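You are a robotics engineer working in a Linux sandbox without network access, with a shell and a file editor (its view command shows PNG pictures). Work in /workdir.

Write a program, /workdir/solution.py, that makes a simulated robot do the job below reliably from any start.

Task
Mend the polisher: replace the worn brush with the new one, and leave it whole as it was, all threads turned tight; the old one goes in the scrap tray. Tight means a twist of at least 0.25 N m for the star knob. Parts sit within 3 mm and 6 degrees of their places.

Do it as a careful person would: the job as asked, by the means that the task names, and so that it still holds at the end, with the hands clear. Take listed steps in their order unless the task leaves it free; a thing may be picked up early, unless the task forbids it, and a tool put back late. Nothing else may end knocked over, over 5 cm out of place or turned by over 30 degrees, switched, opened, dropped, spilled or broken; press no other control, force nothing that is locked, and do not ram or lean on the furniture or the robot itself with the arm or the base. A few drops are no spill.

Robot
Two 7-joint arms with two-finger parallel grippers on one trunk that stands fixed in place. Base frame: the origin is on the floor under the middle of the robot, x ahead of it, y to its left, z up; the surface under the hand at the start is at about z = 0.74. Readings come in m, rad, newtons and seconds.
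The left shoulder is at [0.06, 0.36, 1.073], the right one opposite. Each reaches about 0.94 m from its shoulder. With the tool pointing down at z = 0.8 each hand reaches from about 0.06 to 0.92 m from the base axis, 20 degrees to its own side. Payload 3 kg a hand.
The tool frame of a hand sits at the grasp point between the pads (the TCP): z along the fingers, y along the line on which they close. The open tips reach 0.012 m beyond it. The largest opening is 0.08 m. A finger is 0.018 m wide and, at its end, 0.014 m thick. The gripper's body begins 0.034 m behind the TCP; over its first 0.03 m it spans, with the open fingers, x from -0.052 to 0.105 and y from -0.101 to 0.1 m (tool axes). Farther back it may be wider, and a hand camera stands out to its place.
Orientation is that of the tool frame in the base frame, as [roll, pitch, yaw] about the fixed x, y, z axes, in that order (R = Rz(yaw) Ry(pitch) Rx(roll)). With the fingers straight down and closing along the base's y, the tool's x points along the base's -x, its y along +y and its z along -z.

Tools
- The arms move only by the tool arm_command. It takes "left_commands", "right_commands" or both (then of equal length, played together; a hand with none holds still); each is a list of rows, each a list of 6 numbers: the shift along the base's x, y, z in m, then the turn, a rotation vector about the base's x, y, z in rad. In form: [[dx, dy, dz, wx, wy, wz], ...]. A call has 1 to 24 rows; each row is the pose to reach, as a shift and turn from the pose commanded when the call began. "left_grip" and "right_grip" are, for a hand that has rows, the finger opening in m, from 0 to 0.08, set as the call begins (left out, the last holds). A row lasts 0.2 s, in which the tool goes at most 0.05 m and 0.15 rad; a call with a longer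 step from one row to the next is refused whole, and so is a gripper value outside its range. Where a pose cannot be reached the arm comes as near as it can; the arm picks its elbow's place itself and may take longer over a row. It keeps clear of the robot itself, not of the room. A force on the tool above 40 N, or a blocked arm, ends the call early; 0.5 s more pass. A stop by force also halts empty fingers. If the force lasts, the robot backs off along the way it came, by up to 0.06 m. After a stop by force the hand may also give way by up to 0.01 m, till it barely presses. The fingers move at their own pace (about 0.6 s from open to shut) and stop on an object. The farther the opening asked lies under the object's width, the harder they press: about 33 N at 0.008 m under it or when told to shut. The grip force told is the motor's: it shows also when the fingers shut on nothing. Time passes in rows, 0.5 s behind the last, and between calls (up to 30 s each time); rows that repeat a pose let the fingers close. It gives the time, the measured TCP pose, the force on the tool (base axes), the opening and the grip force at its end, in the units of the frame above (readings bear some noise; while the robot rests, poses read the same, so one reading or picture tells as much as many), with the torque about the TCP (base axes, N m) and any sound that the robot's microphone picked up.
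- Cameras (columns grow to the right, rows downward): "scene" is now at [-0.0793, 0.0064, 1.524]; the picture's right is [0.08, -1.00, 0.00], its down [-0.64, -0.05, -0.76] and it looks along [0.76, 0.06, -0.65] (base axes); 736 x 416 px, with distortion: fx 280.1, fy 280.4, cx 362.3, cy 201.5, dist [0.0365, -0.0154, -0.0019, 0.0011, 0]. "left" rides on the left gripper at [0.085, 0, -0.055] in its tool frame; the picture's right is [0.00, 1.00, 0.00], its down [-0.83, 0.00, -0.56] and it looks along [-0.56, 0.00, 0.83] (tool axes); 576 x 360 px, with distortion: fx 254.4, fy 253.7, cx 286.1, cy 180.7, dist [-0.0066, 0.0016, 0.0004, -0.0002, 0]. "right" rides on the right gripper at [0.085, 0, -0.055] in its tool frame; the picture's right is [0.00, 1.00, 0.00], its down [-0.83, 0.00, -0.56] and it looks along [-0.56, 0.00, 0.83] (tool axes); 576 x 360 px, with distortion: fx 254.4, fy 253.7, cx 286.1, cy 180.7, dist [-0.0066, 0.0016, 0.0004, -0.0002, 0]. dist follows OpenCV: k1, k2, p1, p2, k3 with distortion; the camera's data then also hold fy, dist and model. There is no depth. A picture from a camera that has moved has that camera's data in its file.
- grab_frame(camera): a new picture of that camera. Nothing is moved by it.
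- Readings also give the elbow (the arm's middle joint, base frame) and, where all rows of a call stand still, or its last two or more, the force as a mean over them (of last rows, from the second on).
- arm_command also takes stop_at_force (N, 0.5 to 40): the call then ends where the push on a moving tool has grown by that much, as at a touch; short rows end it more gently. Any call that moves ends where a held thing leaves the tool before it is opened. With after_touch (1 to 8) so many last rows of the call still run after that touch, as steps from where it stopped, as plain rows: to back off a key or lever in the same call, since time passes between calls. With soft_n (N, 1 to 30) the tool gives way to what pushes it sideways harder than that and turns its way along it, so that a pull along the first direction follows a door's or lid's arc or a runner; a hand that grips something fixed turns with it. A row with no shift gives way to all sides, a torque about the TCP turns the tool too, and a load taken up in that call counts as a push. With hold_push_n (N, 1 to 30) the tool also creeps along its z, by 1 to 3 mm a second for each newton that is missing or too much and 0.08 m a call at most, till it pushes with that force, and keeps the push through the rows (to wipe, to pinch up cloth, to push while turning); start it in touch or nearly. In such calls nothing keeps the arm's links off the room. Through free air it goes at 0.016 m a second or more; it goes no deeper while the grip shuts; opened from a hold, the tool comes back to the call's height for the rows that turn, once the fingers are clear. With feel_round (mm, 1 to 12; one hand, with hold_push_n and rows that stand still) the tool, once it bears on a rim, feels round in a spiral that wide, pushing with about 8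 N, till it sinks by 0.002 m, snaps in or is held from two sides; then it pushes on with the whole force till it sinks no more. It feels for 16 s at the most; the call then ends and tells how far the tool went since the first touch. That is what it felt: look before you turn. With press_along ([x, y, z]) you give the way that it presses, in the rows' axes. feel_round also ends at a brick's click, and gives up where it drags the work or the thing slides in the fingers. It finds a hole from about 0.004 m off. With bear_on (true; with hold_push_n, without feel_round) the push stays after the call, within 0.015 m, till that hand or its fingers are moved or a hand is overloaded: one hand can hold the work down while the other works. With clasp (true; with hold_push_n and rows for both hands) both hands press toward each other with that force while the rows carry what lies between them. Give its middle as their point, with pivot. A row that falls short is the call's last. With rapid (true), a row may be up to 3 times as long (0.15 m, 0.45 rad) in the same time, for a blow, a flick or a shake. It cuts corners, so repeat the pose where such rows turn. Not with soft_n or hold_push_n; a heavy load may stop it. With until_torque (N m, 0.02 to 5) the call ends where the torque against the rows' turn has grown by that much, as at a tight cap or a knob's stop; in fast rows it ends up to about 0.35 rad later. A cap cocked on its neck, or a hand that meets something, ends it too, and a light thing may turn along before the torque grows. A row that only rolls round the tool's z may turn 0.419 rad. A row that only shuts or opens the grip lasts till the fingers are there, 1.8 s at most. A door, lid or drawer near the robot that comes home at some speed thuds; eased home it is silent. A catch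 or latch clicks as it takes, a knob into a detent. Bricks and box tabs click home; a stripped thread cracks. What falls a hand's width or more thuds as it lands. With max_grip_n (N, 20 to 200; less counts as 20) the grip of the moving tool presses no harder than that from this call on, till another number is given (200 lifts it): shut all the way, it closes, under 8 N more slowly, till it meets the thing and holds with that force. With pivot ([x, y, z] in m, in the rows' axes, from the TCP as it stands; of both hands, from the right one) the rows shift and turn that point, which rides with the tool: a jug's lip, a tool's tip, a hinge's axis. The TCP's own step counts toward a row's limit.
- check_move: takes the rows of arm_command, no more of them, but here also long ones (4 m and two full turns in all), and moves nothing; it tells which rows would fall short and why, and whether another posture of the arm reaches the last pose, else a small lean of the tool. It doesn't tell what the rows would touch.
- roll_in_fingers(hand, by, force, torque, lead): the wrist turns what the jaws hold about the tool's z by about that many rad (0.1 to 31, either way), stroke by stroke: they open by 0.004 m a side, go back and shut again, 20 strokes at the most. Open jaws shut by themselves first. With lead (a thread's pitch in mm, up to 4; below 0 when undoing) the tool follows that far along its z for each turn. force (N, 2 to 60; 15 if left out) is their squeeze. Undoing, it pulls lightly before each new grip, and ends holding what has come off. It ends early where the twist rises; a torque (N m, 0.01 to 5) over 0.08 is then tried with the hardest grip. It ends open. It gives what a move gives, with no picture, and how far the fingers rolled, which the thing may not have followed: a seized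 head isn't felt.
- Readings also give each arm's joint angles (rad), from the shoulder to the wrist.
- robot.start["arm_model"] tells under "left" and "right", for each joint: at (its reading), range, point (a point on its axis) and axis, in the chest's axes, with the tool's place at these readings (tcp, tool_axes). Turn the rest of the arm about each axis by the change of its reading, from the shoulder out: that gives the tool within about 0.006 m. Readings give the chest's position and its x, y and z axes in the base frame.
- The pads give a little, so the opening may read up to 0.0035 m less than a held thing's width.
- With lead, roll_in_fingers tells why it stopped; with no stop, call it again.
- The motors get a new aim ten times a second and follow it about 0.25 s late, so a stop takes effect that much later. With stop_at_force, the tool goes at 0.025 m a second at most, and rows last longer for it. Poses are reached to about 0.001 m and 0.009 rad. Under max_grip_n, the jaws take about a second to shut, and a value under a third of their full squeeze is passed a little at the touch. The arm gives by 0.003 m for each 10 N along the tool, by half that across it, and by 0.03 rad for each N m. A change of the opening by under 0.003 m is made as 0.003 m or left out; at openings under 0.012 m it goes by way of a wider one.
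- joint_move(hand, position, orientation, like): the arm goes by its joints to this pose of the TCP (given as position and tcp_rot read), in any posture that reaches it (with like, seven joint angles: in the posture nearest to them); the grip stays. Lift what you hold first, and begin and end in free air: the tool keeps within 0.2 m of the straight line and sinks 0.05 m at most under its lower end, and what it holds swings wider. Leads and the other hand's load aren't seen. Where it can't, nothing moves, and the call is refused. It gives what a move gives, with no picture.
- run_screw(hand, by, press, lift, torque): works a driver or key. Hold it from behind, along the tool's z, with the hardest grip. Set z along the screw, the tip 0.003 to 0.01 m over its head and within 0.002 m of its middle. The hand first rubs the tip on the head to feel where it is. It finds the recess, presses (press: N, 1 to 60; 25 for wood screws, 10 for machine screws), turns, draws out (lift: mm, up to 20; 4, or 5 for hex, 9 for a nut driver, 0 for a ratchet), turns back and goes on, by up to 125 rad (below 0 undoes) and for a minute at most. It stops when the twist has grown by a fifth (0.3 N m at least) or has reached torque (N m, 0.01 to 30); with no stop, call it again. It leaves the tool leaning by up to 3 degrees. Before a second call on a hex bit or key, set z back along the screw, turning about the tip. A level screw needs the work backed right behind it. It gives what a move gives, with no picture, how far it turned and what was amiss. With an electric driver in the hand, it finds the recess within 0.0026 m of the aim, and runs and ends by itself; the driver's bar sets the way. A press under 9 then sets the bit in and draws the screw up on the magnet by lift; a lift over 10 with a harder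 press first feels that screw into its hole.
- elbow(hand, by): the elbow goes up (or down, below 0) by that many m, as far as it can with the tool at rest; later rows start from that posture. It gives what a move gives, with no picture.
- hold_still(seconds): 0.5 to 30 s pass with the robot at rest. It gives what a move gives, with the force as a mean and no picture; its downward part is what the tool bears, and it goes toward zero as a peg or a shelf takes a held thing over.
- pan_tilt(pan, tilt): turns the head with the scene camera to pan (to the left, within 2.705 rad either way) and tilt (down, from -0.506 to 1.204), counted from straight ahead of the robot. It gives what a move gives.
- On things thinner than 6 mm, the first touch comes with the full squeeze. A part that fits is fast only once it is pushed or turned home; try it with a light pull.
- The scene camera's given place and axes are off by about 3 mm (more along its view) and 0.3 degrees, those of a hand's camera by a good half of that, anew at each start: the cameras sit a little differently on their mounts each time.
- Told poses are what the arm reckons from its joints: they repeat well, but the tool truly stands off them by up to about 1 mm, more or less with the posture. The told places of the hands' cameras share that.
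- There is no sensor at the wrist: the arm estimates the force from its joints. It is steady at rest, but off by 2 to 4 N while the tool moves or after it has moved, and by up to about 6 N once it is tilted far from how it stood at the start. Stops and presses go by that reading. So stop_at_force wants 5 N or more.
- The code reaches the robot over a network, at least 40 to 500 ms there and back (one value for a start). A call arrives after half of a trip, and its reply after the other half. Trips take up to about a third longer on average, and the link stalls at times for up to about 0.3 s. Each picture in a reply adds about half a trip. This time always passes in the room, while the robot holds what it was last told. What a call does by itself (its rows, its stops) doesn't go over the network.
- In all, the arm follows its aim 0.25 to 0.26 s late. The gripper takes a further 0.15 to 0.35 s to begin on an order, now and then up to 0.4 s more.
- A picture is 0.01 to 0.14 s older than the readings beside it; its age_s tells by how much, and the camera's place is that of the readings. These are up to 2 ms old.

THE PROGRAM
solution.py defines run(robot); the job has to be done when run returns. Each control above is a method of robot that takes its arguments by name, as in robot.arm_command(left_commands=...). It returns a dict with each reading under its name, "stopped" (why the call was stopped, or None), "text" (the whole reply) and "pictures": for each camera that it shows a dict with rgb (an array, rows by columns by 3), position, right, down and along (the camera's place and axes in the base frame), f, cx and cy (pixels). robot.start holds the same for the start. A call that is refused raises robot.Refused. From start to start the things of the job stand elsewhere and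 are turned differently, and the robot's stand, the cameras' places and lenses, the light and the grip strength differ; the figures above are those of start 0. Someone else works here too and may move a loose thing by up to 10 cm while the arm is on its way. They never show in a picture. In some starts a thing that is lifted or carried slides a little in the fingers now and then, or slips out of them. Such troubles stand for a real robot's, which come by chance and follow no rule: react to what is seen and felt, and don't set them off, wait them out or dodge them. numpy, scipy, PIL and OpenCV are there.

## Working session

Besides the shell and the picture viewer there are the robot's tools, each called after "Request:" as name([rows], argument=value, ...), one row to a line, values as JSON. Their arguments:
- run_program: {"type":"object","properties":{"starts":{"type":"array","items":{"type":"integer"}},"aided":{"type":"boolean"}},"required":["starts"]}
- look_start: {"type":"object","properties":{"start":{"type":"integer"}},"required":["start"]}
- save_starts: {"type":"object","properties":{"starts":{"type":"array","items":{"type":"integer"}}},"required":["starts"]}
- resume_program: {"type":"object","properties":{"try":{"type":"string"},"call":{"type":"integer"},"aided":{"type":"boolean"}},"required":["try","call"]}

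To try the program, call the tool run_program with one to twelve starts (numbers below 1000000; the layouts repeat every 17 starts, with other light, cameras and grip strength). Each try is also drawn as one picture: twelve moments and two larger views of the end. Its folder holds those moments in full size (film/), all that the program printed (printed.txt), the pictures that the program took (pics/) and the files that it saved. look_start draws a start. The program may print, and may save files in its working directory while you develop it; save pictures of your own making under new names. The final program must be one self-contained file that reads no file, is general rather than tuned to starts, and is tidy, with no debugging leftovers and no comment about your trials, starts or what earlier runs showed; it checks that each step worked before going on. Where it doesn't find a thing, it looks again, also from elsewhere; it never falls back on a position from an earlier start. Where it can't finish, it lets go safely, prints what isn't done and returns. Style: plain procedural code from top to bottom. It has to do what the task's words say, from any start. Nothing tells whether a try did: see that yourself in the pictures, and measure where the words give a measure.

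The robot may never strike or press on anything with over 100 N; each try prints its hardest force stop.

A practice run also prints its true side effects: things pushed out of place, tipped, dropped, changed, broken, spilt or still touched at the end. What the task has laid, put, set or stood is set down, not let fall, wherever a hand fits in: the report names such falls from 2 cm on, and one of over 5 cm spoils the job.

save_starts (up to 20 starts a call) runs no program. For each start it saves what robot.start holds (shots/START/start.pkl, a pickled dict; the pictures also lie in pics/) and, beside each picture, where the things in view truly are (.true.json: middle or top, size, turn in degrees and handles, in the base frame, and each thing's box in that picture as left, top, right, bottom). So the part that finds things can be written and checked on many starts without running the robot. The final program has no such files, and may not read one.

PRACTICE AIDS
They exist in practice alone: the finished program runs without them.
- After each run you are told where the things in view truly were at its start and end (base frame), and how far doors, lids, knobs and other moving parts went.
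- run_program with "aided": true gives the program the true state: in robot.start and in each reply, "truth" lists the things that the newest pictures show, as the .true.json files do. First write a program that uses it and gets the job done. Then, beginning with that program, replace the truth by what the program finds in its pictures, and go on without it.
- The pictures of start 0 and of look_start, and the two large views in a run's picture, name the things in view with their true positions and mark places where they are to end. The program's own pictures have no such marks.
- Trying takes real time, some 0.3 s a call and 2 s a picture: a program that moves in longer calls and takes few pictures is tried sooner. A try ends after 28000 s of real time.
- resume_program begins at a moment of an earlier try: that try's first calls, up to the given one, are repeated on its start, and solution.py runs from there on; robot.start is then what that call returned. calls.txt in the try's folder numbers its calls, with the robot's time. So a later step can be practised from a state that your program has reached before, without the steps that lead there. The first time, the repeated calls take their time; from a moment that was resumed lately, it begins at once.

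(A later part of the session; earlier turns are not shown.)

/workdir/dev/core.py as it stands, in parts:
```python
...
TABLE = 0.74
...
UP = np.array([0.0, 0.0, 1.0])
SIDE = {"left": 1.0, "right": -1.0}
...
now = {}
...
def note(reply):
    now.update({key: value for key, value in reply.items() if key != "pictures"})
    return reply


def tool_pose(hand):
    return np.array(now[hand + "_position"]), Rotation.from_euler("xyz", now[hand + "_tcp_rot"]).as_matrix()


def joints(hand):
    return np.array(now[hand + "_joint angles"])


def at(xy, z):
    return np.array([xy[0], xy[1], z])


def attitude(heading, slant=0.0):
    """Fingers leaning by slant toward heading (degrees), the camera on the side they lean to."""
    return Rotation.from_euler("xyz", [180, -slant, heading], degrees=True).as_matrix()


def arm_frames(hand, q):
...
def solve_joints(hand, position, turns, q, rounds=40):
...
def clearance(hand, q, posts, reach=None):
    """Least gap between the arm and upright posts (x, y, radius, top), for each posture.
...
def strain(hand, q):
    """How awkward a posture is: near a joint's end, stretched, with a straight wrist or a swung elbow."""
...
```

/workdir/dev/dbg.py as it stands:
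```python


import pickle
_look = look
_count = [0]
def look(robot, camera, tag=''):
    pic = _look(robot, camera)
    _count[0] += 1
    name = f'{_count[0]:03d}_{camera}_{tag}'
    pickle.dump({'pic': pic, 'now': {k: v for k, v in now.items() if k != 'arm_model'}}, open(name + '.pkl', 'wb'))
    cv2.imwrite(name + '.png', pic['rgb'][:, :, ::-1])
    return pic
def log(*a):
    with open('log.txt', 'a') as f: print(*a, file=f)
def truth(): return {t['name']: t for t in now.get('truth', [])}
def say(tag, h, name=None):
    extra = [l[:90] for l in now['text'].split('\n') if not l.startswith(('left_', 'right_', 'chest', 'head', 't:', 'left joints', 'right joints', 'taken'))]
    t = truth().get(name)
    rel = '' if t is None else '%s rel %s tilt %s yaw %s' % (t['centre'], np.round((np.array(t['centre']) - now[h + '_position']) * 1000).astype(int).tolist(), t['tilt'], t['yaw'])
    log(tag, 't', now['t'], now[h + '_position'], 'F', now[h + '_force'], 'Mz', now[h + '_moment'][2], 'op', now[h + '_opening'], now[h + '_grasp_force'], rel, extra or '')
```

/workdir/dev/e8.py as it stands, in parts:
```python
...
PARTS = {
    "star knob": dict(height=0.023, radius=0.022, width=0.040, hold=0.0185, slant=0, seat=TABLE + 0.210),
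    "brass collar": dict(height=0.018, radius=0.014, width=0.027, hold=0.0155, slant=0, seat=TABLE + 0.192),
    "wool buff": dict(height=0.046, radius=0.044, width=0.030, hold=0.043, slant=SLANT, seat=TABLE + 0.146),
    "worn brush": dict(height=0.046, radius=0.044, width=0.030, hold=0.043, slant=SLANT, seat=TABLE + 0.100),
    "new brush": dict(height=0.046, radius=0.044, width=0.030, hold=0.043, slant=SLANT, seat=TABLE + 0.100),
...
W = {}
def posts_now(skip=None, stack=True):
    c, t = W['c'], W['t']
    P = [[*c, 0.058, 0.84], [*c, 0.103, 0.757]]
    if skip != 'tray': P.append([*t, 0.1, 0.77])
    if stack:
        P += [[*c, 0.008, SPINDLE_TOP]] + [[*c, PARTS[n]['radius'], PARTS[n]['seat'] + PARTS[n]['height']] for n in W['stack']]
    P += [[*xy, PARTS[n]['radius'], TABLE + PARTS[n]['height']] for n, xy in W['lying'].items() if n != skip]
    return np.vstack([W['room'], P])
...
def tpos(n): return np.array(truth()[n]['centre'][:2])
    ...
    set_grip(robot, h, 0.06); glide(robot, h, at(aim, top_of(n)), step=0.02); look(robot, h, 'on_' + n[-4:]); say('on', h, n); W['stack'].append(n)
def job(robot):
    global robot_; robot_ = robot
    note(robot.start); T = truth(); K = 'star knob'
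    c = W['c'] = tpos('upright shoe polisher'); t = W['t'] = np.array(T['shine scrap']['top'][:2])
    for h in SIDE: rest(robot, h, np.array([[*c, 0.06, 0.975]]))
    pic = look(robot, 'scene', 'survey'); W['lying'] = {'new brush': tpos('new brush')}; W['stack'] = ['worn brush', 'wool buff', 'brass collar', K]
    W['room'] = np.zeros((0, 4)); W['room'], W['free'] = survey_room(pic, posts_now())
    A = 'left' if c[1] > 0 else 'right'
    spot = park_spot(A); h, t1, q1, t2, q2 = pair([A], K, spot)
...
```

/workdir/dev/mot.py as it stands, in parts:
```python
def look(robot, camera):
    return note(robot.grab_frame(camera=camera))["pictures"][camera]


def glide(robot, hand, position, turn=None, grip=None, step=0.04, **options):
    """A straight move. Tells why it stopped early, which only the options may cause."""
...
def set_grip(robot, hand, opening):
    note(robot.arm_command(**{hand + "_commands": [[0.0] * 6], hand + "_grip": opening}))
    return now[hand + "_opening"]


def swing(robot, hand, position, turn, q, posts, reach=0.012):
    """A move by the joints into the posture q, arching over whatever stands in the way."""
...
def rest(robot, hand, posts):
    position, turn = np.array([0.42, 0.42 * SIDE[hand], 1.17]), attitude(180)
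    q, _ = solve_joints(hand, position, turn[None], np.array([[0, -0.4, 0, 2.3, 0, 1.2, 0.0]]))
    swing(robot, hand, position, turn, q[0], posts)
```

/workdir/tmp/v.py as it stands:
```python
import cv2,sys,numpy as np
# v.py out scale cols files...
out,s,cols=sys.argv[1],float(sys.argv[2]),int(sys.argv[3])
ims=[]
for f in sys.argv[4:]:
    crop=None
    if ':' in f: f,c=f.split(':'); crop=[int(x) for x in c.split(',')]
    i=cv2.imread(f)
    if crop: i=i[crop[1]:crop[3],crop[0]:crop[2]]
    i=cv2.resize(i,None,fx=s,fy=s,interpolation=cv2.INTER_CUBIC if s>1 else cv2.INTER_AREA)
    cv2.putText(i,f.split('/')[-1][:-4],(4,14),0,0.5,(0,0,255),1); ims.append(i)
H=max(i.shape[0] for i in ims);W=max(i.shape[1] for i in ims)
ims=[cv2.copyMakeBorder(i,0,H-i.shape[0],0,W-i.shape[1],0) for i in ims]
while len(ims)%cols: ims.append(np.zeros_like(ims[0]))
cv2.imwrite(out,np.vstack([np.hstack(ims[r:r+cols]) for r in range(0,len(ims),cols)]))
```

```bash
cd /workdir; for s in 104 105 109 117 120 121 123 124; do echo == $s; grep -v '^ ' runs/010_start$s/log.txt | grep -B2 -A12 -E '^SLIP' | grep -E '^(SLIP|slip|rest|picked|lifted|brought|back)' | sed -E 's/F \[.*\] Mz [^ ]+ //; s/\[.stopped in row ([0-9]+).*/STOP \1/' | cut -c1-160; grep -E '^(lifted|brought|back|moved)' runs/010_start$s/log.txt | sed -E 's/.*rel (\[.*\]) tilt ([0-9]+).*/\1\2/' | tr -d ' ' | tr '\n' ' '; echo; done
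```

```text
== 104
lifted t 41.6 [0.6366, 0.2252, 0.9804] op 0.0314 37.8 [0.637, 0.225, 0.96] rel [0, 0, -20] tilt 0 yaw -179.0 
brought t 44.7 [0.5949, -0.0151, 1.0498] op 0.0314 38.3 [0.595, -0.015, 1.03] rel [0, 0, -20] tilt 0 yaw 159.0 
SLIP stopped (left hand): the held thing left the tool; the commanded pose is now the measured one
slip t 48.1 [0.6381, 0.2183, 0.9855] op 0.0 27.7 [0.697, 0.087, 0.789] rel [59, -131, -196] tilt 77 yaw -172.0 ['heard: thud', 'stopped (left hand): the held th
rest t 51.2 [0.638, 0.2181, 0.9856] op 0.0 28.0 [0.729, 0.038, 0.763] rel [91, -180, -223] tilt 0 yaw 108.0 
[0,0,-21]0 [0,-1,-21]0 [0,0,-21]0 [0,0,-20]0 [0,0,-20]0 
== 105
picked 0 t 14.0 [0.6787, 0.2879, 0.7832] op 0.0312 37.4 [0.679, 0.288, 0.763] rel [0, 0, -20] tilt 0 yaw 32.0 
SLIP stopped in row 6 (left hand): the held thing left the tool; the commanded pose is now the measured one
slip t 15.7 [0.6789, 0.2877, 0.9794] op 0.0 26.0 [0.682, 0.285, 0.763] rel [3, -3, -216] tilt 0 yaw 37.0 ['heard: thud', 'stopped in row 6 (left hand): the held
rest t 18.5 [0.6791, 0.2876, 0.9794] op 0.0 25.7 [0.682, 0.285, 0.763] rel [3, -3, -216] tilt 0 yaw 37.0 
picked 1 t 28.3 [0.6823, 0.2849, 0.7826] op 0.031 37.5 [0.682, 0.285, 0.763] rel [0, 0, -20] tilt 0 yaw 37.0 
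lifted t 30.2 [0.6817, 0.285, 0.9809] op 0.031 37.1 [0.682, 0.285, 0.961] rel [0, 0, -20] tilt 0 yaw 37.0 
brought t 33.1 [0.718, 0.0947, 1.0502] op 0.031 36.6 [0.718, 0.094, 1.03] rel [0, -1, -20] tilt 0 yaw 37.0 
brought t 56.9 [0.7182, 0.0942, 1.0508] op 0.0304 37.1 [0.718, 0.094, 1.031] rel [0, 0, -20] tilt 0 yaw 42.0 
back t 59.2 [0.6827, 0.2865, 0.9793] op 0.0304 36.5 [0.683, 0.287, 0.959] rel [0, 1, -20] tilt 1 yaw 42.0 
SLIP stopped in row 6 (left hand): the held thing left the tool; the commanded pose is now the measured one
slip t 61.2 [0.6834, 0.2851, 0.8043] op 0.0 28.9 [0.686, 0.284, 0.763] rel [3, -1, -41] tilt 0 yaw 38.0 STOP 6
rest t 64.0 [0.6833, 0.2851, 0.8044] op 0.0 28.9 [0.686, 0.284, 0.763] rel [3, -1, -41] tilt 0 yaw 38.0 
picked 3 t 75.0 [0.6867, 0.2841, 0.7835] op 0.0308 36.9 [0.686, 0.284, 0.763] rel [-1, 0, -20] tilt 0 yaw 38.0 
lifted t 76.9 [0.6855, 0.2844, 0.9805] op 0.0308 36.9 [0.686, 0.284, 0.96] rel [1, 0, -21] tilt 0 yaw 37.0 
brought t 79.0 [0.7186, 0.0942, 1.0511] op 0.0308 36.9 [0.718, 0.094, 1.031] rel [-1, 0, -20] tilt 1 yaw 37.0 
back t 82.7 [0.6861, 0.2833, 0.9804] op 0.0308 36.5 [0.686, 0.283, 0.96] rel [0, 0, -20] tilt 1 yaw 38.0 
[0,0,-20]0 [0,-1,-20]0 [0,1,-20]0 [0,0,-20]1 [0,0,-20]0 [0,1,-20]1 [1,0,-21]0 [-1,0,-20]1 [0,0,-20]1 [0,0,-21]0 [0,1,-21]1 [0,1,-21]0 [0,1,-22]0 [0,0,-22]0 [0,1,-22]0 [0,1,-20]0 [0,0,-21]0 [0,0,-21]0 [0,0,-20]0 [0,0,-20]0 [0,-1,-20]0 [0,1,-21]0 [0,1,-21]0 [0,1,-21]0 
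== 109
brought t 91.9 [0.7645, 0.0017, 1.0513] op 0.0315 33.5 [0.764, 0.002, 1.031] rel [0, 0, -20] tilt 0 yaw -178.0 
back t 95.9 [0.7489, 0.2071, 0.9809] op 0.0315 34.5 [0.749, 0.208, 0.961] rel [0, 1, -20] tilt 0 yaw -179.0 
SLIP stopped in row 5 (left hand): the held thing left the tool; the commanded pose is now the measured one
slip t 97.6 [0.7496, 0.2077, 0.818] op 0.0 17.8 [0.744, 0.206, 0.763] rel [-6, -2, -55] tilt 0 yaw 179.0 ['heard: thud', 'stopped in row 5 (left hand): the held
rest t 100.7 [0.7496, 0.2077, 0.8177] op 0.0 17.7 [0.744, 0.206, 0.763] rel [-6, -2, -55] tilt 0 yaw 179.0 
picked 4 t 112.4 [0.7447, 0.2053, 0.7834] op 0.0313 34.1 [0.745, 0.206, 0.763] rel [0, 1, -20] tilt 0 yaw 179.0 
lifted t 114.3 [0.7436, 0.2068, 0.9804] op 0.0313 34.5 [0.743, 0.207, 0.96] rel [-1, 0, -20] tilt 0 yaw 178.0 
brought t 117.0 [0.7654, 0.0018, 1.0507] op 0.0313 33.5 [0.765, 0.003, 1.03] rel [0, 1, -21] tilt 0 yaw 179.0 
back t 121.1 [0.7438, 0.2054, 0.9807] op 0.0313 34.7 [0.744, 0.206, 0.96] rel [0, 1, -21] tilt 0 yaw 178.0 
picked 6 t 161.0 [0.7453, 0.2078, 0.7835] op 0.0313 34.1 [0.745, 0.207, 0.763] rel [0, -1, -20] tilt 0 yaw 177.0 
SLIP stopped in row 4 (left hand): the held thing left the tool; the commanded pose is now the measured one
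slip t 162.5 [0.744, 0.2065, 0.9139] op 0.0 26.3 [0.743, 0.203, 0.763] rel [-1, -3, -151] tilt 0 yaw 172.0 STOP 4
rest t 165.6 [0.744, 0.2065, 0.914] op 0.0 26.2 [0.743, 0.203, 0.763] rel [-1, -3, -151] tilt 0 yaw 172.0 
picked 7 t 176.4 [0.7432, 0.2034, 0.7833] op 0.0308 34.1 [0.743, 0.203, 0.763] rel [0, 0, -20] tilt 0 yaw 172.0 
lifted t 178.3 [0.7423, 0.2026, 0.9804] op 0.0308 34.0 [0.742, 0.202, 0.96] rel [0, -1, -20] tilt 0 yaw 172.0 
brought t 180.8 [0.765, 0.0017, 1.0511] op 0.0304 32.5 [0.765, 0.001, 1.03] rel [0, -1, -21] tilt 0 yaw 166.0 
back t 184.2 [0.7432, 0.201, 0.9808] op 0.0303 32.0 [0.743, 0.201, 0.96] rel [0, 0, -21] tilt 1 yaw 166.0 
[0,1,-20]0 [-1,1,-21]0 [0,1,-21]1 [-1,0,-19]0 [0,0,-19]0 [0,0,-19]0 [0,0,-20]0 [1,-1,-20]0 [0,-1,-19]0 [0,0,-20]0 [0,0,-20]0 [0,1,-20]0 [-1,0,-20]0 [0,1,-21]0 [0,1,-21]0 [0,-1,-20]1 [0,0,-20]0 [0,0,-21]0 [0,-1,-20]0 [0,-1,-21]0 [0,0,-21]1 [0,0,-20]1 [0,0,-19]0 [0,0,-20]0 
== 117
[0,0,-21]0 [0,0,-21]0 [0,0,-21]0 [0,-1,-20]0 [0,0,-20]0 [0,-1,-20]0 [0,-1,-19]0 [1,-1,-20]0 [0,0,-20]0 [1,0,-20]0 [1,0,-20]0 [1,0,-20]0 [-1,0,-21]0 [-1,0,-21]0 [0,-1,-21]0 [0,0,-20]1 [0,0,-20]0 [0,1,-20]0 [1,0,-20]0 [1,0,-20]1 [1,-1,-20]0 [0,1,-20]1 [0,1,-20]0 [-1,0,-20]0 [-1,0,-20]0 [-1,1,-20]0 [0,-1,-20]0 
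== 120
[0,-1,-21]0 [0,-1,-21]0 [0,0,-21]0 [0,0,-21]1 [0,1,-21]1 [0,0,-21]1 [1,0,-21]1 [0,0,-21]0 [0,0,-21]1 [-1,0,-20]1 [0,0,-20]0 [0,0,-20]0 [0,0,-20]0 [0,0,-20]0 [0,-1,-19]0 [0,1,-20]1 [0,0,-21]0 [0,0,-21]0 [0,0,-20]0 [0,0,-20]0 [0,0,-20]0 [0,0,-20]0 [0,0,-20]0 [0,-1,-21]0 [0,-1,-20]0 [-1,-1,-20]0 [-1,-1,-21]0 
== 121
picked 5 t 142.5 [0.6384, 0.2287, 0.7835] op 0.0306 29.0 [0.639, 0.229, 0.763] rel [1, 0, -20] tilt 0 yaw 170.0 
SLIP stopped in row 3 (left hand): the held thing left the tool; the commanded pose is now the measured one
slip t 143.9 [0.6383, 0.2292, 0.8948] op 0.0 22.7 [0.64, 0.231, 0.763] rel [2, 2, -132] tilt 0 yaw 166.0 STOP 3
rest t 147.1 [0.6383, 0.2291, 0.8949] op 0.0 22.4 [0.64, 0.231, 0.763] rel [2, 2, -132] tilt 0 yaw 166.0 
picked 6 t 158.4 [0.6402, 0.2302, 0.7829] op 0.0305 28.9 [0.64, 0.231, 0.763] rel [0, 1, -20] tilt 0 yaw 166.0 
lifted t 160.4 [0.6404, 0.2313, 0.9804] op 0.0305 29.1 [0.64, 0.232, 0.961] rel [0, 1, -19] tilt 1 yaw 166.0 
brought t 163.6 [0.5948, -0.0158, 1.0503] op 0.0305 29.1 [0.595, -0.015, 1.031] rel [0, 1, -19] tilt 0 yaw 143.0 
back t 167.6 [0.6399, 0.2299, 0.9813] op 0.0305 29.3 [0.64, 0.231, 0.962] rel [0, 1, -19] tilt 0 yaw 166.0 
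picked 7 t 184.2 [0.641, 0.2313, 0.7829] op 0.0304 29.1 [0.641, 0.231, 0.763] rel [0, 0, -20] tilt 0 yaw 166.0 
SLIP stopped in row 6 (left hand): the held thing left the tool; the commanded pose is now the measured one
slip t 186.2 [0.6406, 0.2309, 0.9813] op 0.0 21.9 [0.623, 0.205, 0.789] rel [-18, -26, -192] tilt 56 yaw 154.0 ['heard: thud', 'stopped in row 6 (left hand): th
rest t 189.3 [0.6407, 0.2309, 0.9812] op 0.0 21.4 [0.634, 0.221, 0.763] rel [-7, -10, -218] tilt 0 yaw 161.0 
picked 8 t 199.8 [0.6346, 0.2211, 0.7837] op 0.0304 28.3 [0.635, 0.221, 0.763] rel [0, 0, -21] tilt 0 yaw 161.0 
lifted t 201.8 [0.6333, 0.2207, 0.9802] op 0.0304 29.2 [0.634, 0.221, 0.959] rel [1, 0, -21] tilt 0 yaw 161.0 
brought t 205.2 [0.595, -0.0152, 1.0507] op 0.0304 29.0 [0.595, -0.015, 1.03] rel [0, 0, -21] tilt 0 yaw 139.0 
back t 208.8 [0.6342, 0.2198, 0.9808] op 0.0304 29.5 [0.634, 0.22, 0.96] rel [0, 0, -21] tilt 0 yaw 161.0 
SLIP stopped in row 3 (left hand): the held thing left the tool; the commanded pose is now the measured one
slip t 210.2 [0.6346, 0.2199, 0.8887] op 0.0 22.5 [0.637, 0.222, 0.763] rel [2, 2, -126] tilt 0 yaw 169.0 ['heard: thud', 'stopped in row 3 (left hand): the hel
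rest t 213.4 [0.6346, 0.2199, 0.8888] op 0.0 23.2 [0.637, 0.222, 0.763] rel [2, 2, -126] tilt 0 yaw 169.0 
[0,0,-20]0 [0,0,-21]0 [0,-1,-20]1 [0,-1,-20]0 [0,0,-20]0 [0,0,-20]0 [0,1,-20]0 [0,0,-20]0 [0,0,-21]0 [1,1,-19]0 [0,0,-19]0 [0,1,-20]0 [0,1,-20]0 [-1,1,-21]0 [0,1,-20]0 [0,1,-19]1 [0,1,-19]0 [0,1,-19]0 [1,0,-21]0 [0,0,-21]0 [0,0,-21]0 
== 123
[0,1,-20]0 [0,0,-20]0 [1,1,-20]0 [0,1,-20]0 [0,1,-20]0 [0,1,-21]0 [1,0,-20]0 [0,0,-21]0 [0,-1,-20]0 [0,0,-20]0 [0,0,-20]0 [0,0,-20]0 [0,0,-20]1 [0,0,-20]0 [0,0,-20]0 [1,1,-21]0 [0,1,-21]0 [0,1,-21]0 [0,-1,-20]0 [0,0,-20]0 [0,0,-20]0 [0,-1,-20]1 [0,0,-21]0 [-1,-1,-21]0 [0,0,-21]0 [0,-1,-21]0 [0,-1,-21]0 
== 124
brought t 67.5 [0.7102, -0.1614, 1.0505] op 0.0302 28.7 [0.71, -0.162, 1.03] rel [0, -1, -20] tilt 0 yaw -137.0 
back t 71.2 [0.6591, 0.0134, 0.9805] op 0.0302 29.2 [0.659, 0.013, 0.96] rel [0, 0, -21] tilt 0 yaw -107.0 
SLIP stopped in row 6 (right hand): the held thing left the tool; the commanded pose is now the measured one
slip t 73.1 [0.6591, 0.0126, 0.803] op 0.0 15.3 [0.655, 0.017, 0.763] rel [-4, 4, -40] tilt 0 yaw -107.0 STOP 6
rest t 75.8 [0.6591, 0.0126, 0.8032] op 0.0 15.2 [0.655, 0.017, 0.763] rel [-4, 4, -40] tilt 0 yaw -107.0 
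picked 3 t 87.1 [0.6552, 0.0175, 0.7839] op 0.0302 28.7 [0.655, 0.017, 0.763] rel [0, -1, -21] tilt 0 yaw -107.0 
lifted t 88.8 [0.6543, 0.0168, 0.9806] op 0.0302 29.0 [0.654, 0.016, 0.959] rel [0, -1, -22] tilt 0 yaw -106.0 
brought t 91.2 [0.7105, -0.161, 1.0504] op 0.0302 29.5 [0.71, -0.161, 1.026] rel [-1, 0, -24] tilt 1 yaw -136.0 
back t 94.2 [0.655, 0.0165, 0.9811] op 0.0302 29.2 [0.654, 0.016, 0.956] rel [-1, -1, -25] tilt 1 yaw -106.0 
picked 7 t 177.5 [0.654, 0.017, 0.783] op 0.0304 29.0 [0.654, 0.017, 0.763] rel [0, 0, -20] tilt 0 yaw -106.0 
SLIP stopped in row 6 (right hand): the held thing left the tool; the commanded pose is now the measured one
slip t 179.0 [0.6524, 0.0174, 0.9815] op 0.0 22.6 [0.646, 0.021, 0.763] rel [-6, 4, -219] tilt 0 yaw -112.0 ['heard: thud', 'stopped in row 6 (right hand): the 
rest t 181.7 [0.6524, 0.0172, 0.9812] op 0.0 22.5 [0.646, 0.021, 0.763] rel [-6, 4, -218] tilt 0 yaw -112.0 
picked 8 t 191.2 [0.6457, 0.0202, 0.783] op 0.0308 28.8 [0.646, 0.02, 0.763] rel [0, 0, -20] tilt 0 yaw -112.0 
SLIP stopped in row 4 (right hand): the held thing left the tool; the commanded pose is now the measured one
slip t 192.5 [0.6464, 0.0208, 0.9049] op 0.0 21.2 [0.65, 0.025, 0.763] rel [4, 4, -142] tilt 0 yaw -101.0 STOP 4
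rest t 195.2 [0.6464, 0.0208, 0.905] op 0.0 21.7 [0.65, 0.025, 0.763] rel [4, 4, -142] tilt 0 yaw -101.0 
[0,0,-20]0 [0,0,-19]1 [0,0,-19]0 [0,0,-20]0 [1,-1,-20]0 [1,0,-20]0 [0,0,-20]0 [0,-1,-20]0 [0,0,-21]0 [0,-1,-22]0 [-1,0,-24]1 [-1,-1,-25]1 [1,-1,-20]1 [1,-1,-26]0 [0,0,-32]3 [0,0,-20]0 [0,0,-20]0 [0,0,-21]0 [0,0,-20]0 [0,1,-20]0 [0,0,-21]0 
```

```bash
cd /workdir/runs/009_start108; ls *.png | tr '\n' ' '; python ../../tmp/v.py ../../tmp/a.png 1 3 002*.png 003*.png 004*.png 006*.png 007*.png 008*.png 010*.png 011*.png 012*.png 014*.png 015*.png 016*.png;  python ../../tmp/v.py ../../tmp/b.png 1 3 017*.png 020*.png 021*.png 022*.png 024*.png 029*.png 031*.png 032*.png 034*.png 036*.png 037*.png 039*.png
```

```text
001_scene_survey.png 002_left_knob1.png 003_left_knob2.png 004_left_off_knob.png 005_left_low.png 006_left_above_llar.png 007_left_gripped_llar.png 008_left_off_llar.png 009_left_low.png 010_left_above_buff.png 011_left_gripped_buff.png 012_left_off_buff.png 013_left_low.png 014_right_above_rush.png 015_right_gripped_rush.png 016_right_off_rush.png 017_right_low.png 018_right_tray.png 019_scene_mid.png 020_left_bare.png 021_left_high_rush.png 022_left_near_rush.png 023_left_picked_rush.png 024_left_brought_rush.png 025_left_on_rush.png 026_left_high_buff.png 027_left_near_buff.png 028_left_picked_buff.png 029_left_brought_buff.png 030_left_on_buff.png 031_left_high_llar.png 032_left_near_llar.png 033_left_picked_llar.png 034_left_brought_llar.png 035_left_on_llar.png 036_left_high_knob.png 037_left_near_knob.png 038_left_picked_knob.png 039_left_brought_knob.png 040_left_done.png 041_scene_end.png film.png 
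```

View /workdir/tmp/a.png

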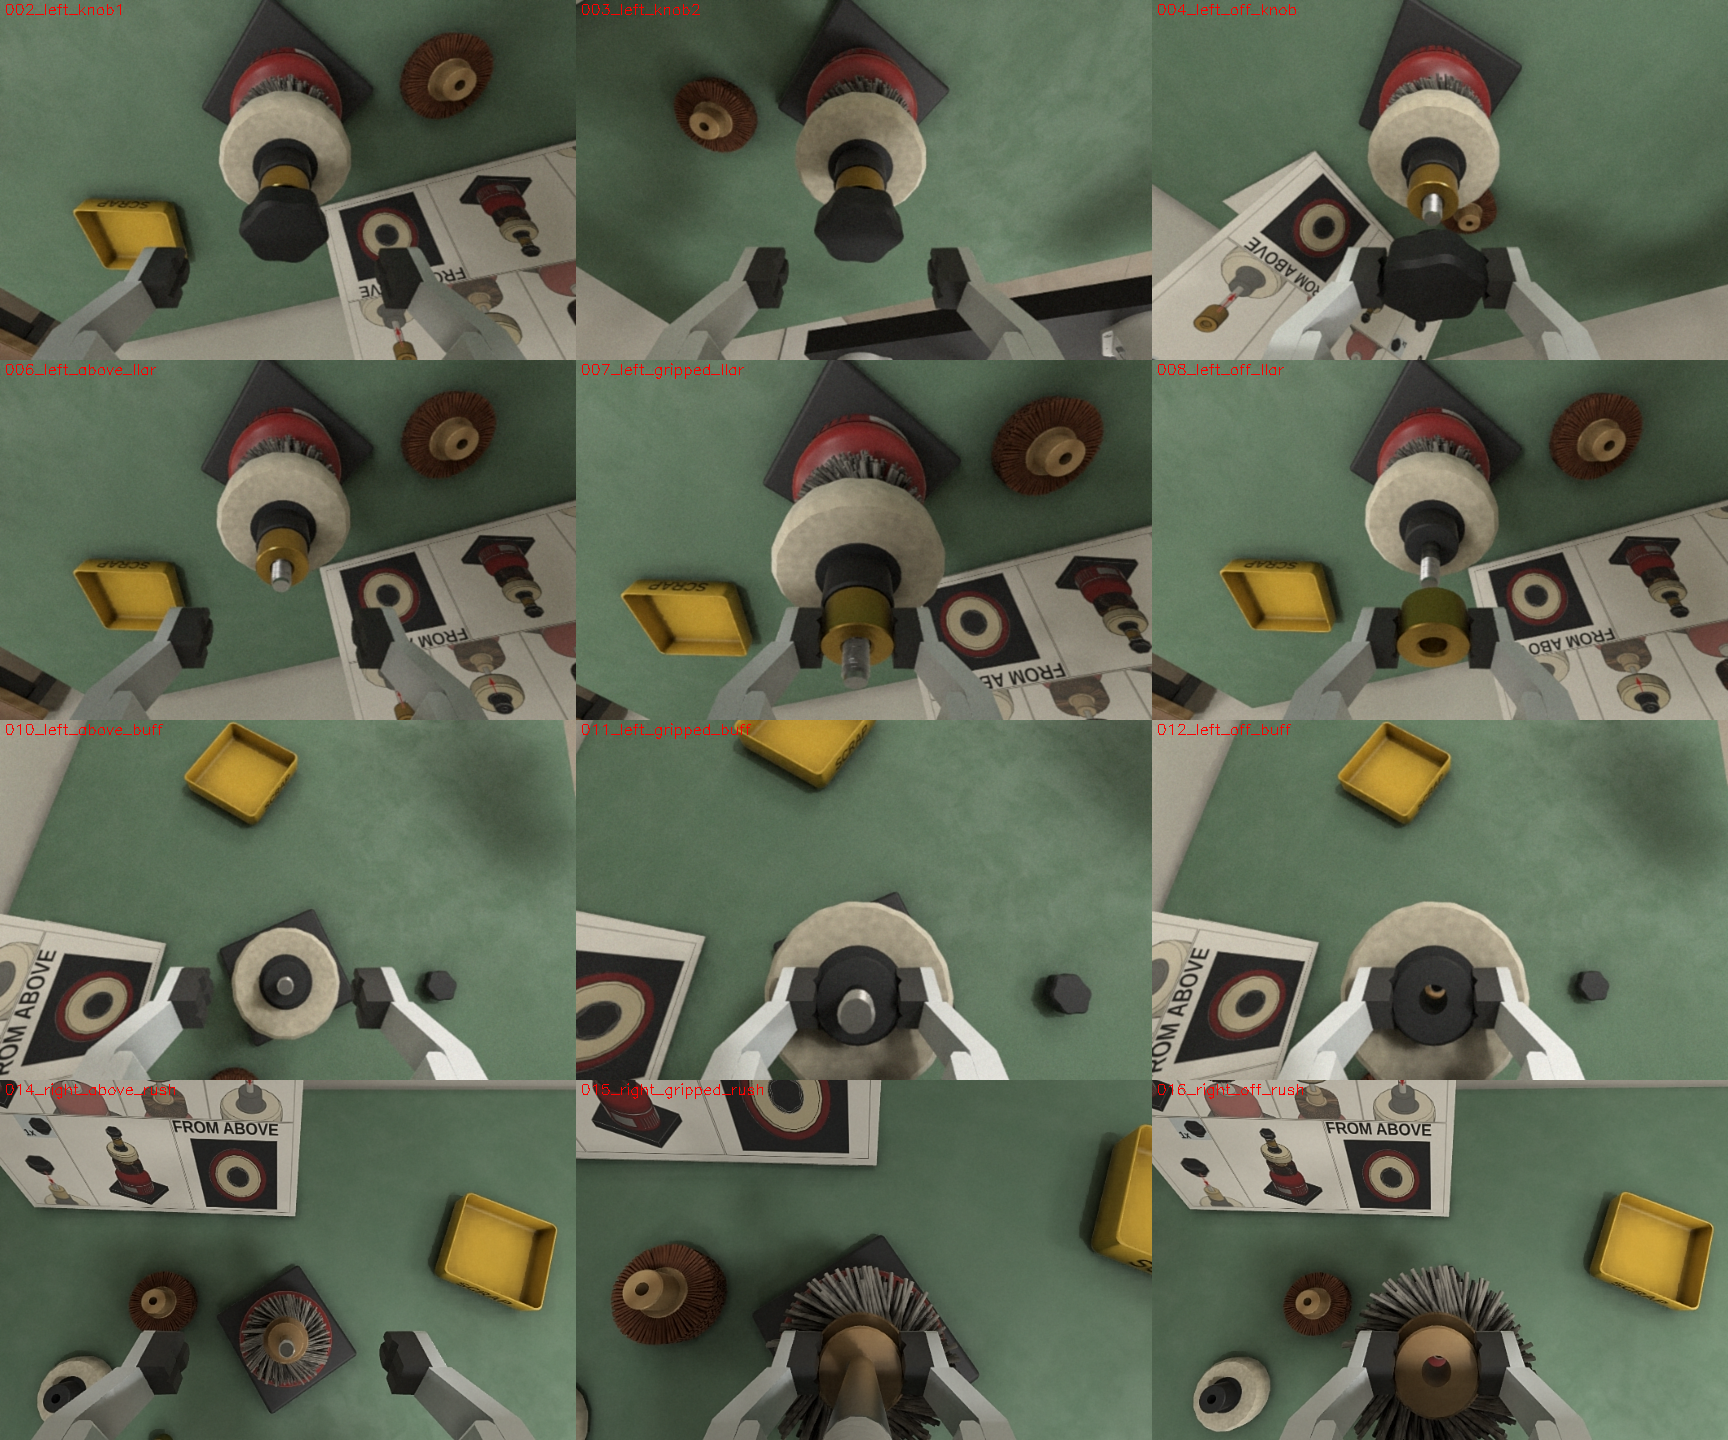

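View /workdir/tmp/b.png

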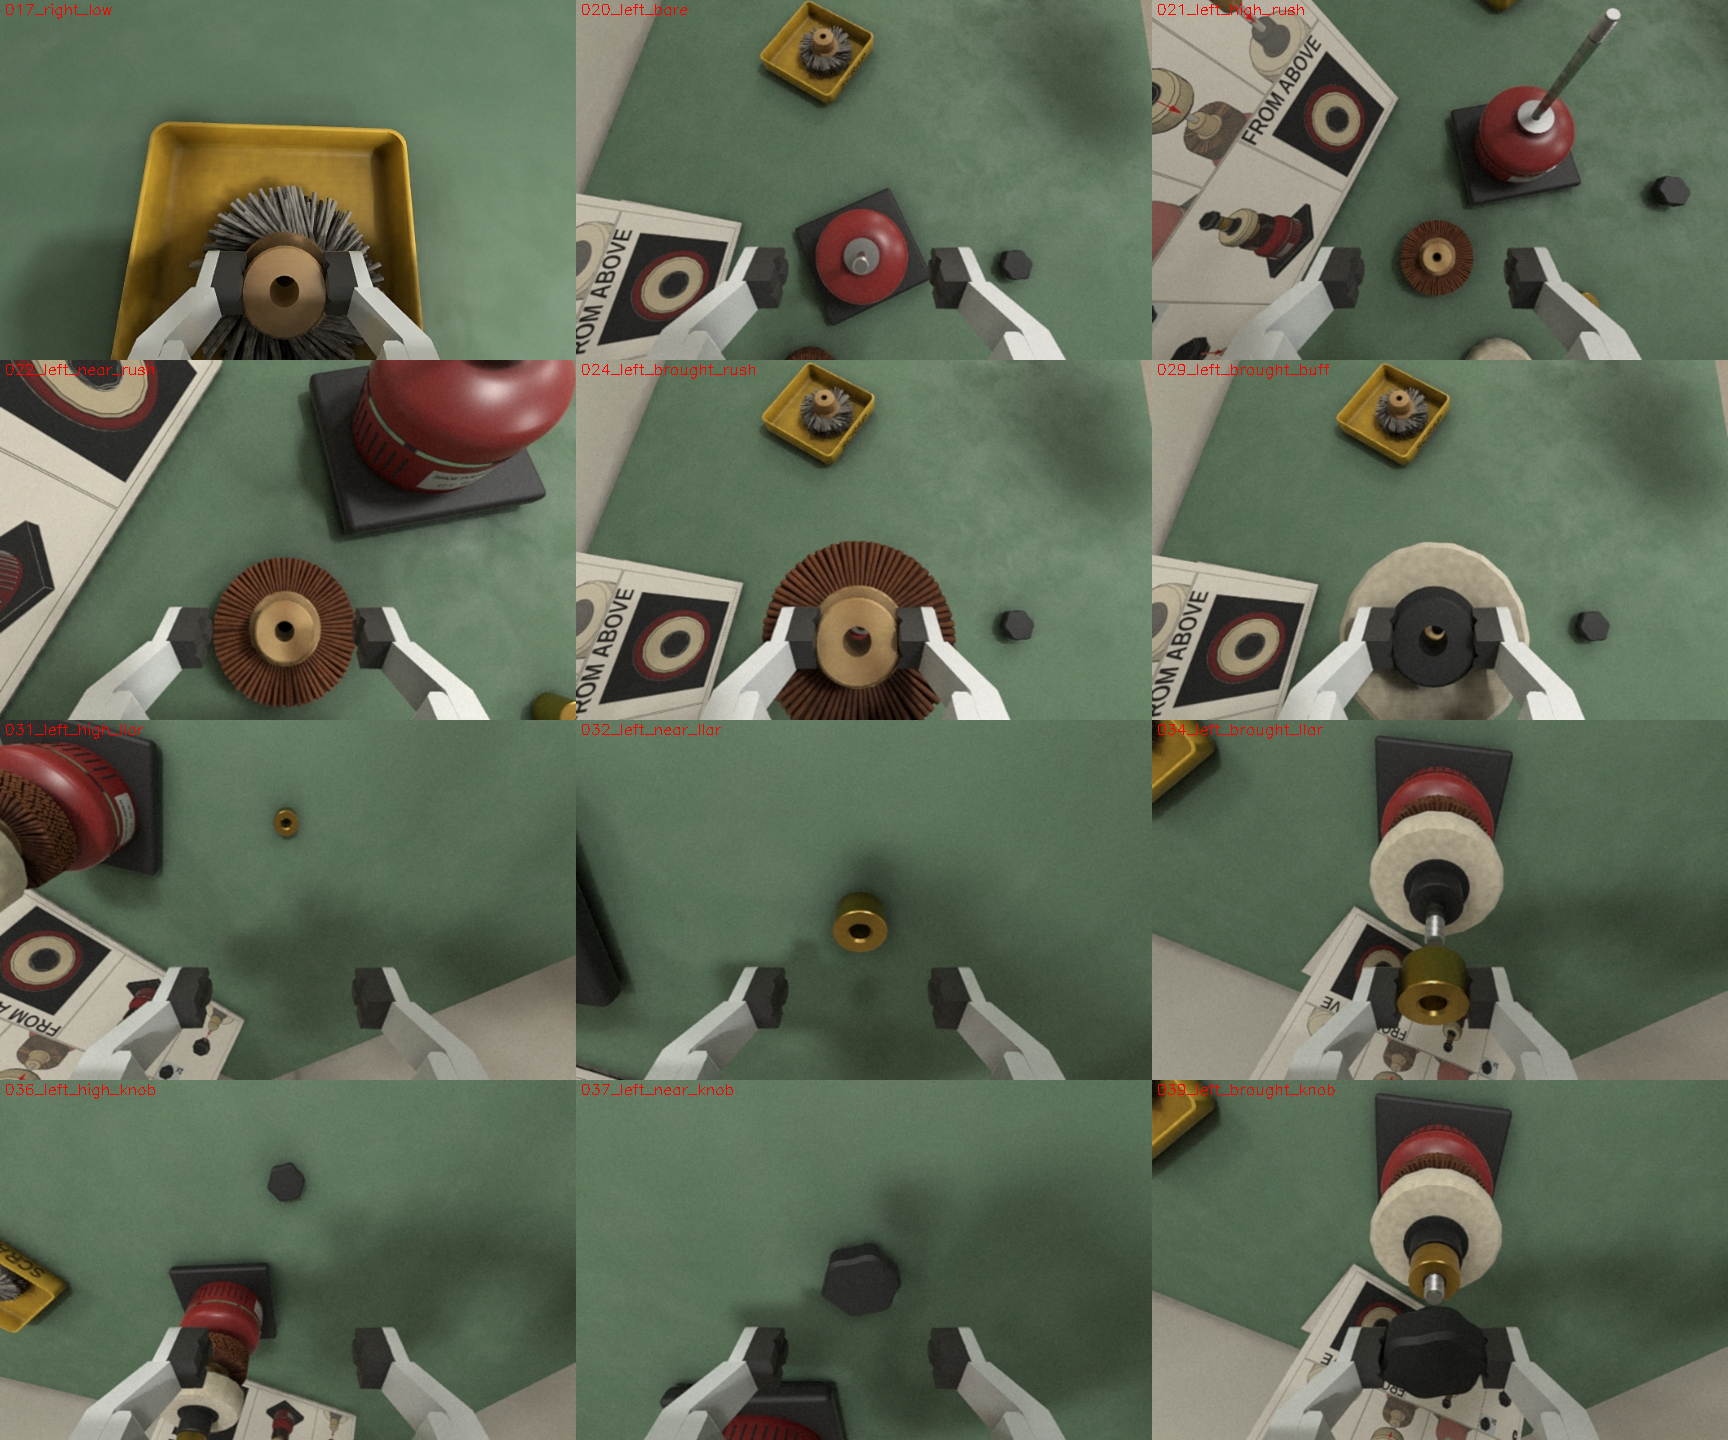

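```bash
cd /workdir; tail -n 3 runs/006_start0/calls.txt; tail -n 5 runs/006_start0/printed.txt | cut -c1-400; python - <<'E'
import pickle,glob
d=pickle.load(open(sorted(glob.glob('runs/009_start108/019*.pkl'))[0],'rb'))
for t in d['now']['truth']: print(t)
print(d['now']['text'][:1500])
print({k:v for k,v in d['pic'].items() if k!='rgb'})
s=pickle.load(open('shots/0/start.pkl','rb')); print(s.keys()); print(s['arm_model']['left'])
E
```

```text
73 288.4 s grab_frame
74 288.9 s grab_frame
75 290.8 s arm_command
   truth worn brush [0.715, 0.001, 0.998] -71.0 0 [0.975, 1.021]
b t 282.7 [0.8381, -0.2906, 0.8007] [3.133, -0.836, 0.091] F [-1.0, -0.7, 1.0] M [-0.05, 0.31, 0.11] op 0.0301 33.4 q [0.387, 1.14, -0.614, 1.44, -0.942, -0.429, -1.812] | stop None []
STOP stopped in row 7 (right hand): the force on the tool changed by as much as was asked; the commanded pose now lies on the row's line, as far along as the tool got
touch t 285.0 [0.8383, -0.2899, 0.7876] [-3.141, -0.838, 0.086] F [-1.5, 0.4, 1.7] M [-0.07, 0.14, -0.01] op 0.0301 32.8 q [0.394, 1.18, -0.628, 1.422, -0.901, -0.447, -1.822] | stop stopped in row 7 (right hand): the force on the tool changed by as much as was asked; the commanded pose now lies on the row's line, as far along as the tool got ["stopped in row 7 (right hand): the force on the tool 
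   truth worn brush [0.838, -0.288, 0.767] -104.0 0 [0.744, 0.79]
{'name': 'upright shoe polisher', 'centre': [0.791, 0.118, 0.851], 'size': [0.15, 0.14, 0.223], 'yaw': -144.0, 'tilt': 0, 'foot_top_z': [0.74, 0.963]}
{'name': 'new brush', 'centre': [0.824, 0.294, 0.763], 'size': [0.088, 0.088, 0.046], 'yaw': -3.0, 'tilt': 0, 'foot_top_z': [0.74, 0.786]}
{'name': 'wool buff', 'centre': [0.701, 0.389, 0.763], 'size': [0.088, 0.088, 0.046], 'yaw': -140.0, 'tilt': 0, 'foot_top_z': [0.74, 0.786]}
{'name': 'brass collar', 'centre': [0.64, 0.27, 0.749], 'size': [0.028, 0.027, 0.018], 'yaw': -136.0, 'tilt': 0, 'foot_top_z': [0.74, 0.758]}
{'name': 'star knob', 'centre': [0.581, 0.09, 0.751], 'size': [0.04, 0.04, 0.023], 'yaw': -73.0, 'tilt': 0, 'foot_top_z': [0.74, 0.763]}
{'name': 'worn brush', 'centre': [0.919, -0.192, 0.767], 'size': [0.088, 0.088, 0.046], 'yaw': -166.0, 'tilt': 0, 'foot_top_z': [0.744, 0.79]}
{'name': 'shine scrap', 'top': [0.932, -0.19, 0.744], 'size': [0.134, 0.134], 'yaw': -111.0}
taken
{'position': array([-0.0783,  0.0041,  1.5261]), 'right': array([ 4.44e-02, -9.99e-01,  2.00e-04]), 'down': array([-0.6256, -0.0279, -0.7796]), 'along': array([ 0.7789,  0.0345, -0.6262]), 'f': 325.2, 'cx': 362.3, 'cy': 201.5, 'fy': 325.5, 'dist': array([ 0.0365, -0.0154, -0.0019,  0.0011,  0.    ]), 'model': 'radial', 'age_s': 0.107}
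dict_keys(['stopped', 'text', 't', 'left_position', 'left_tcp_rot', 'left_force', 'left_moment', 'left_opening', 'left_grasp_force', 'left_joint angles', 'left_elbow', 'right_position', 'right_tcp_rot', 'right_force', 'right_moment', 'right_opening', 'right_grasp_force', 'right_joint angles', 'right_elbow', 'chest position', 'chest axes', 'head pan, tilt', 'pictures', 'arm_model'])
{'at': [0.08151, -0.31974, 0.10489, 2.22687, 0.03456, 1.23255, 0.16912], 'range': [[-2.86234, 2.86234], [-1.72788, 1.72788], [-2.86234, 2.86234], [0.10472, 3.03687], [-2.86234, 2.86234], [-0.57596, 3.12414], [-3.64774, 2.07694]], 'point': [[0.06, 0.36, 0.0], [0.06, 0.36, 0.0], [-0.039, 0.3681, 0.3], [0.0379, 0.3531, 0.3258], [0.4215, 0.2845, 0.2763], [0.4215, 0.2845, 0.2763], [0.5083, 0.2697, 0.1694]], 'axis': [[0.0, 0.0, -1.0], [0.0814, 0.9967, 0.0], [0.3133, -0.0256, -0.9493], [0.1801, 0.9831, 0.0329], [-0.93, 0.1592, 0.3314], [0.1689, 0.9856, 0.0003], [-0.0005, -0.0002, 1.0]], 'slides': [False, False, False, False, False, False, False], 'tcp': [0.5083, 0.2697, 0.0694], 'tool_axes': [[-1.0, 0.0006, -0.0005], [0.0006, 1.0, 0.0002], [0.0005, 0.0002, -1.0]]}
```

```bash
cd /workdir; python - <<'E'
s=open('dev/e8.py').read()
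head=s[:s.index('def job(robot):')]
tail='''
import json
def ways(hand, stops, posts, headings):
    outward = stops[0][0][:2] - arm_frames(hand, joints(hand)[None])[2][0, 0, :2]
    bearing = np.arctan2(outward[1], outward[0])
    seeds = np.array([[-SIDE[hand] * bearing - q3, 0.7, q3, 1.7, q5, 0.7, q7] for q3 in (-0.4, 0, 0.4) for q5 in (-1, 0, 1) for q7 in (-2.9, -1, 1)])
    heading = np.repeat(headings, len(seeds)); q = np.tile(seeds, (len(headings), 1)); cost, top = np.zeros(len(q)), None
    for p, s in stops:
        q, miss = solve_joints(hand, p, np.array([attitude(h, s) for h in heading]), q, 40 if top is None else 15)
        top = q if top is None else top
        gap = clearance(hand, q, posts)
        cost = np.maximum(cost, strain(hand, q) + 100 * np.maximum(0.03 - gap, 0) + np.where((miss > 0.002) | (gap < 0.002), np.inf, 0))
    i = cost.argmin(); return cost[i], heading[i], top[i]
def views(robot, h, n, heading, tag):
    xy = tpos(n); f = np.array([np.cos(np.radians(heading)), np.sin(np.radians(heading))])
    glide(robot, h, at(xy, 0.84), attitude(heading)); look(robot, h, tag + 'a')
    glide(robot, h, at(xy - 0.04 * f, 0.84), attitude(heading, 30)); look(robot, h, tag + 'b')
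    say('seen ' + tag, h, n); log('   ', truth()[n])
def stroke(robot, h, n, G, heading, s1, s2, z2, wide):
    glide(robot, h, G + 0.06 * UP, attitude(heading, s1), grip=wide)
    glide(robot, h, G, attitude(heading, s1), step=0.005, stop_at_force=8); say(' down', h, n)
    set_grip(robot, h, 0); say(' grip', h, n)
    glide(robot, h, at(G, max(G[2], z2) + 0.012)); glide(robot, h, at(G, max(G[2], z2) + 0.012), attitude(heading, s2)); say(' turned', h, n)
    glide(robot, h, at(G, z2 - 0.008), step=0.003, stop_at_force=5); say(' touch', h, n)
    set_grip(robot, h, min(now[h + '_opening'] + 0.008, 0.08)); note(robot.hold_still(seconds=1)); say(' opened', h, n)
    glide(robot, h, tool_pose(h)[0] + 0.08 * UP, grip=wide); say(' up', h, n)
def job(robot):
    global robot_; robot_ = robot
    note(robot.start); now['arm_model'] = ARM; set_grip(robot, 'right', 0.06)
    glide(robot, 'right', at(tool_pose('right')[0], 1.0))
    for h in SIDE: rest(robot, h, np.array([[0.715, 0, 0.06, 0.975]]))
    look(robot, 'scene', 'survey'); log(truth())
    c = W['c'] = tpos('upright shoe polisher'); W['t'] = np.array([0.84, -0.29]); W['stack'] = []
    W['lying'] = {n: tpos(n) for n in PARTS if n in truth()}; W['room'] = np.array([[2, 2, 0.01, 0.7]])
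    for n, seq in (('star knob', (1, 1, 1, 1)), ('brass collar', (1, 1))):
        xy = tpos(n); h = 'left' if xy[1] > 0 else 'right'
        cost, heading, q = ways(h, [(at(xy, 0.98), 0), (at(xy, 0.76), -30), (at(xy, 0.76), 10), (at(xy, 0.76), 48)], posts_now(n), np.arange(0, 360, 15)); log(n, h, cost, heading, q)
        f = np.array([np.cos(np.radians(heading)), np.sin(np.radians(heading))])
        swing(robot, h, at(xy, 0.98), attitude(heading), q, posts_now())
        views(robot, h, n, heading, n[-4:] + '0')
        for k in range(len(seq)):
            t = truth()[n]; xy = tpos(n)
            if k % 2: xy = xy + f * 0.005 * (-1 if k == 1 and n == 'star knob' else 1) * (-1 if k == 1 and n == 'star knob' else 1)
            stroke(robot, h, n, at(xy, TABLE + 0.018), heading, -30, 48, TABLE + 0.02, 0.06)
            views(robot, h, n, heading, n[-4:] + str(k + 1))
        glide(robot, h, at(xy, 0.98), attitude(heading)); rest(robot, h, posts_now())
def run(robot):
    try: job(robot)
    except Exception as e:
        import traceback; log(traceback.format_exc()); print('FAILED', repr(e)[:200])
'''
import pickle
arm=pickle.load(open('shots/0/start.pkl','rb'))['arm_model']
open('dev/e10.py','w').write(head+'ARM = '+repr(arm)+'\n'+tail)
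E
cat dev/core.py dev/vis.py dev/mot.py dev/dbg.py dev/e10.py > solution.py
```

```text
(no output)
```

Request:
resume_program(try="006_start0", call=75, aided=true)

```text
start 0: the program ran to its end; ended at 466 s after 87 calls; force stops 0; side effects: none; picture: runs/011_start0/film.png
truly, at the start (base frame, m): upright shoe polisher middle [0.716, -0.001, 0.851], turned -71.0 degrees; new brush middle [0.731, 0.28, 0.763], turned 139.0 degrees; wool buff middle [0.716, -0.001, 0.909], turned -71.0 degrees; brass collar middle [0.716, -0.001, 0.941], turned -71.0 degrees; star knob middle [0.716, -0.001, 0.961], turned -71.0 degrees; worn brush middle [0.716, -0.001, 0.863], turned -71.0 degrees; shine scrap top [0.838, -0.29, 0.744], turned -67.0 degrees
truly, at the end (base frame, m): upright shoe polisher middle [0.716, -0.001, 0.851], turned -71.0 degrees; new brush middle [0.731, 0.28, 0.763], turned 139.0 degrees; wool buff middle [0.58, -0.329, 0.763], turned -70.0 degrees; brass collar middle [0.461, -0.201, 0.749], turned -79.0 degrees; star knob middle [0.462, -0.085, 0.751], turned -14.0 degrees; worn brush middle [0.837, -0.289, 0.767], turned -106.0 degrees; shine scrap top [0.838, -0.29, 0.744], turned -67.0 degrees; scrap tray middle [0.838, -0.29, 0.755], turned -67.0 degrees
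FAILED Failed('stopped in row 12 (right hand): the held thing left the tool; the commanded pose is now the measured one')
```

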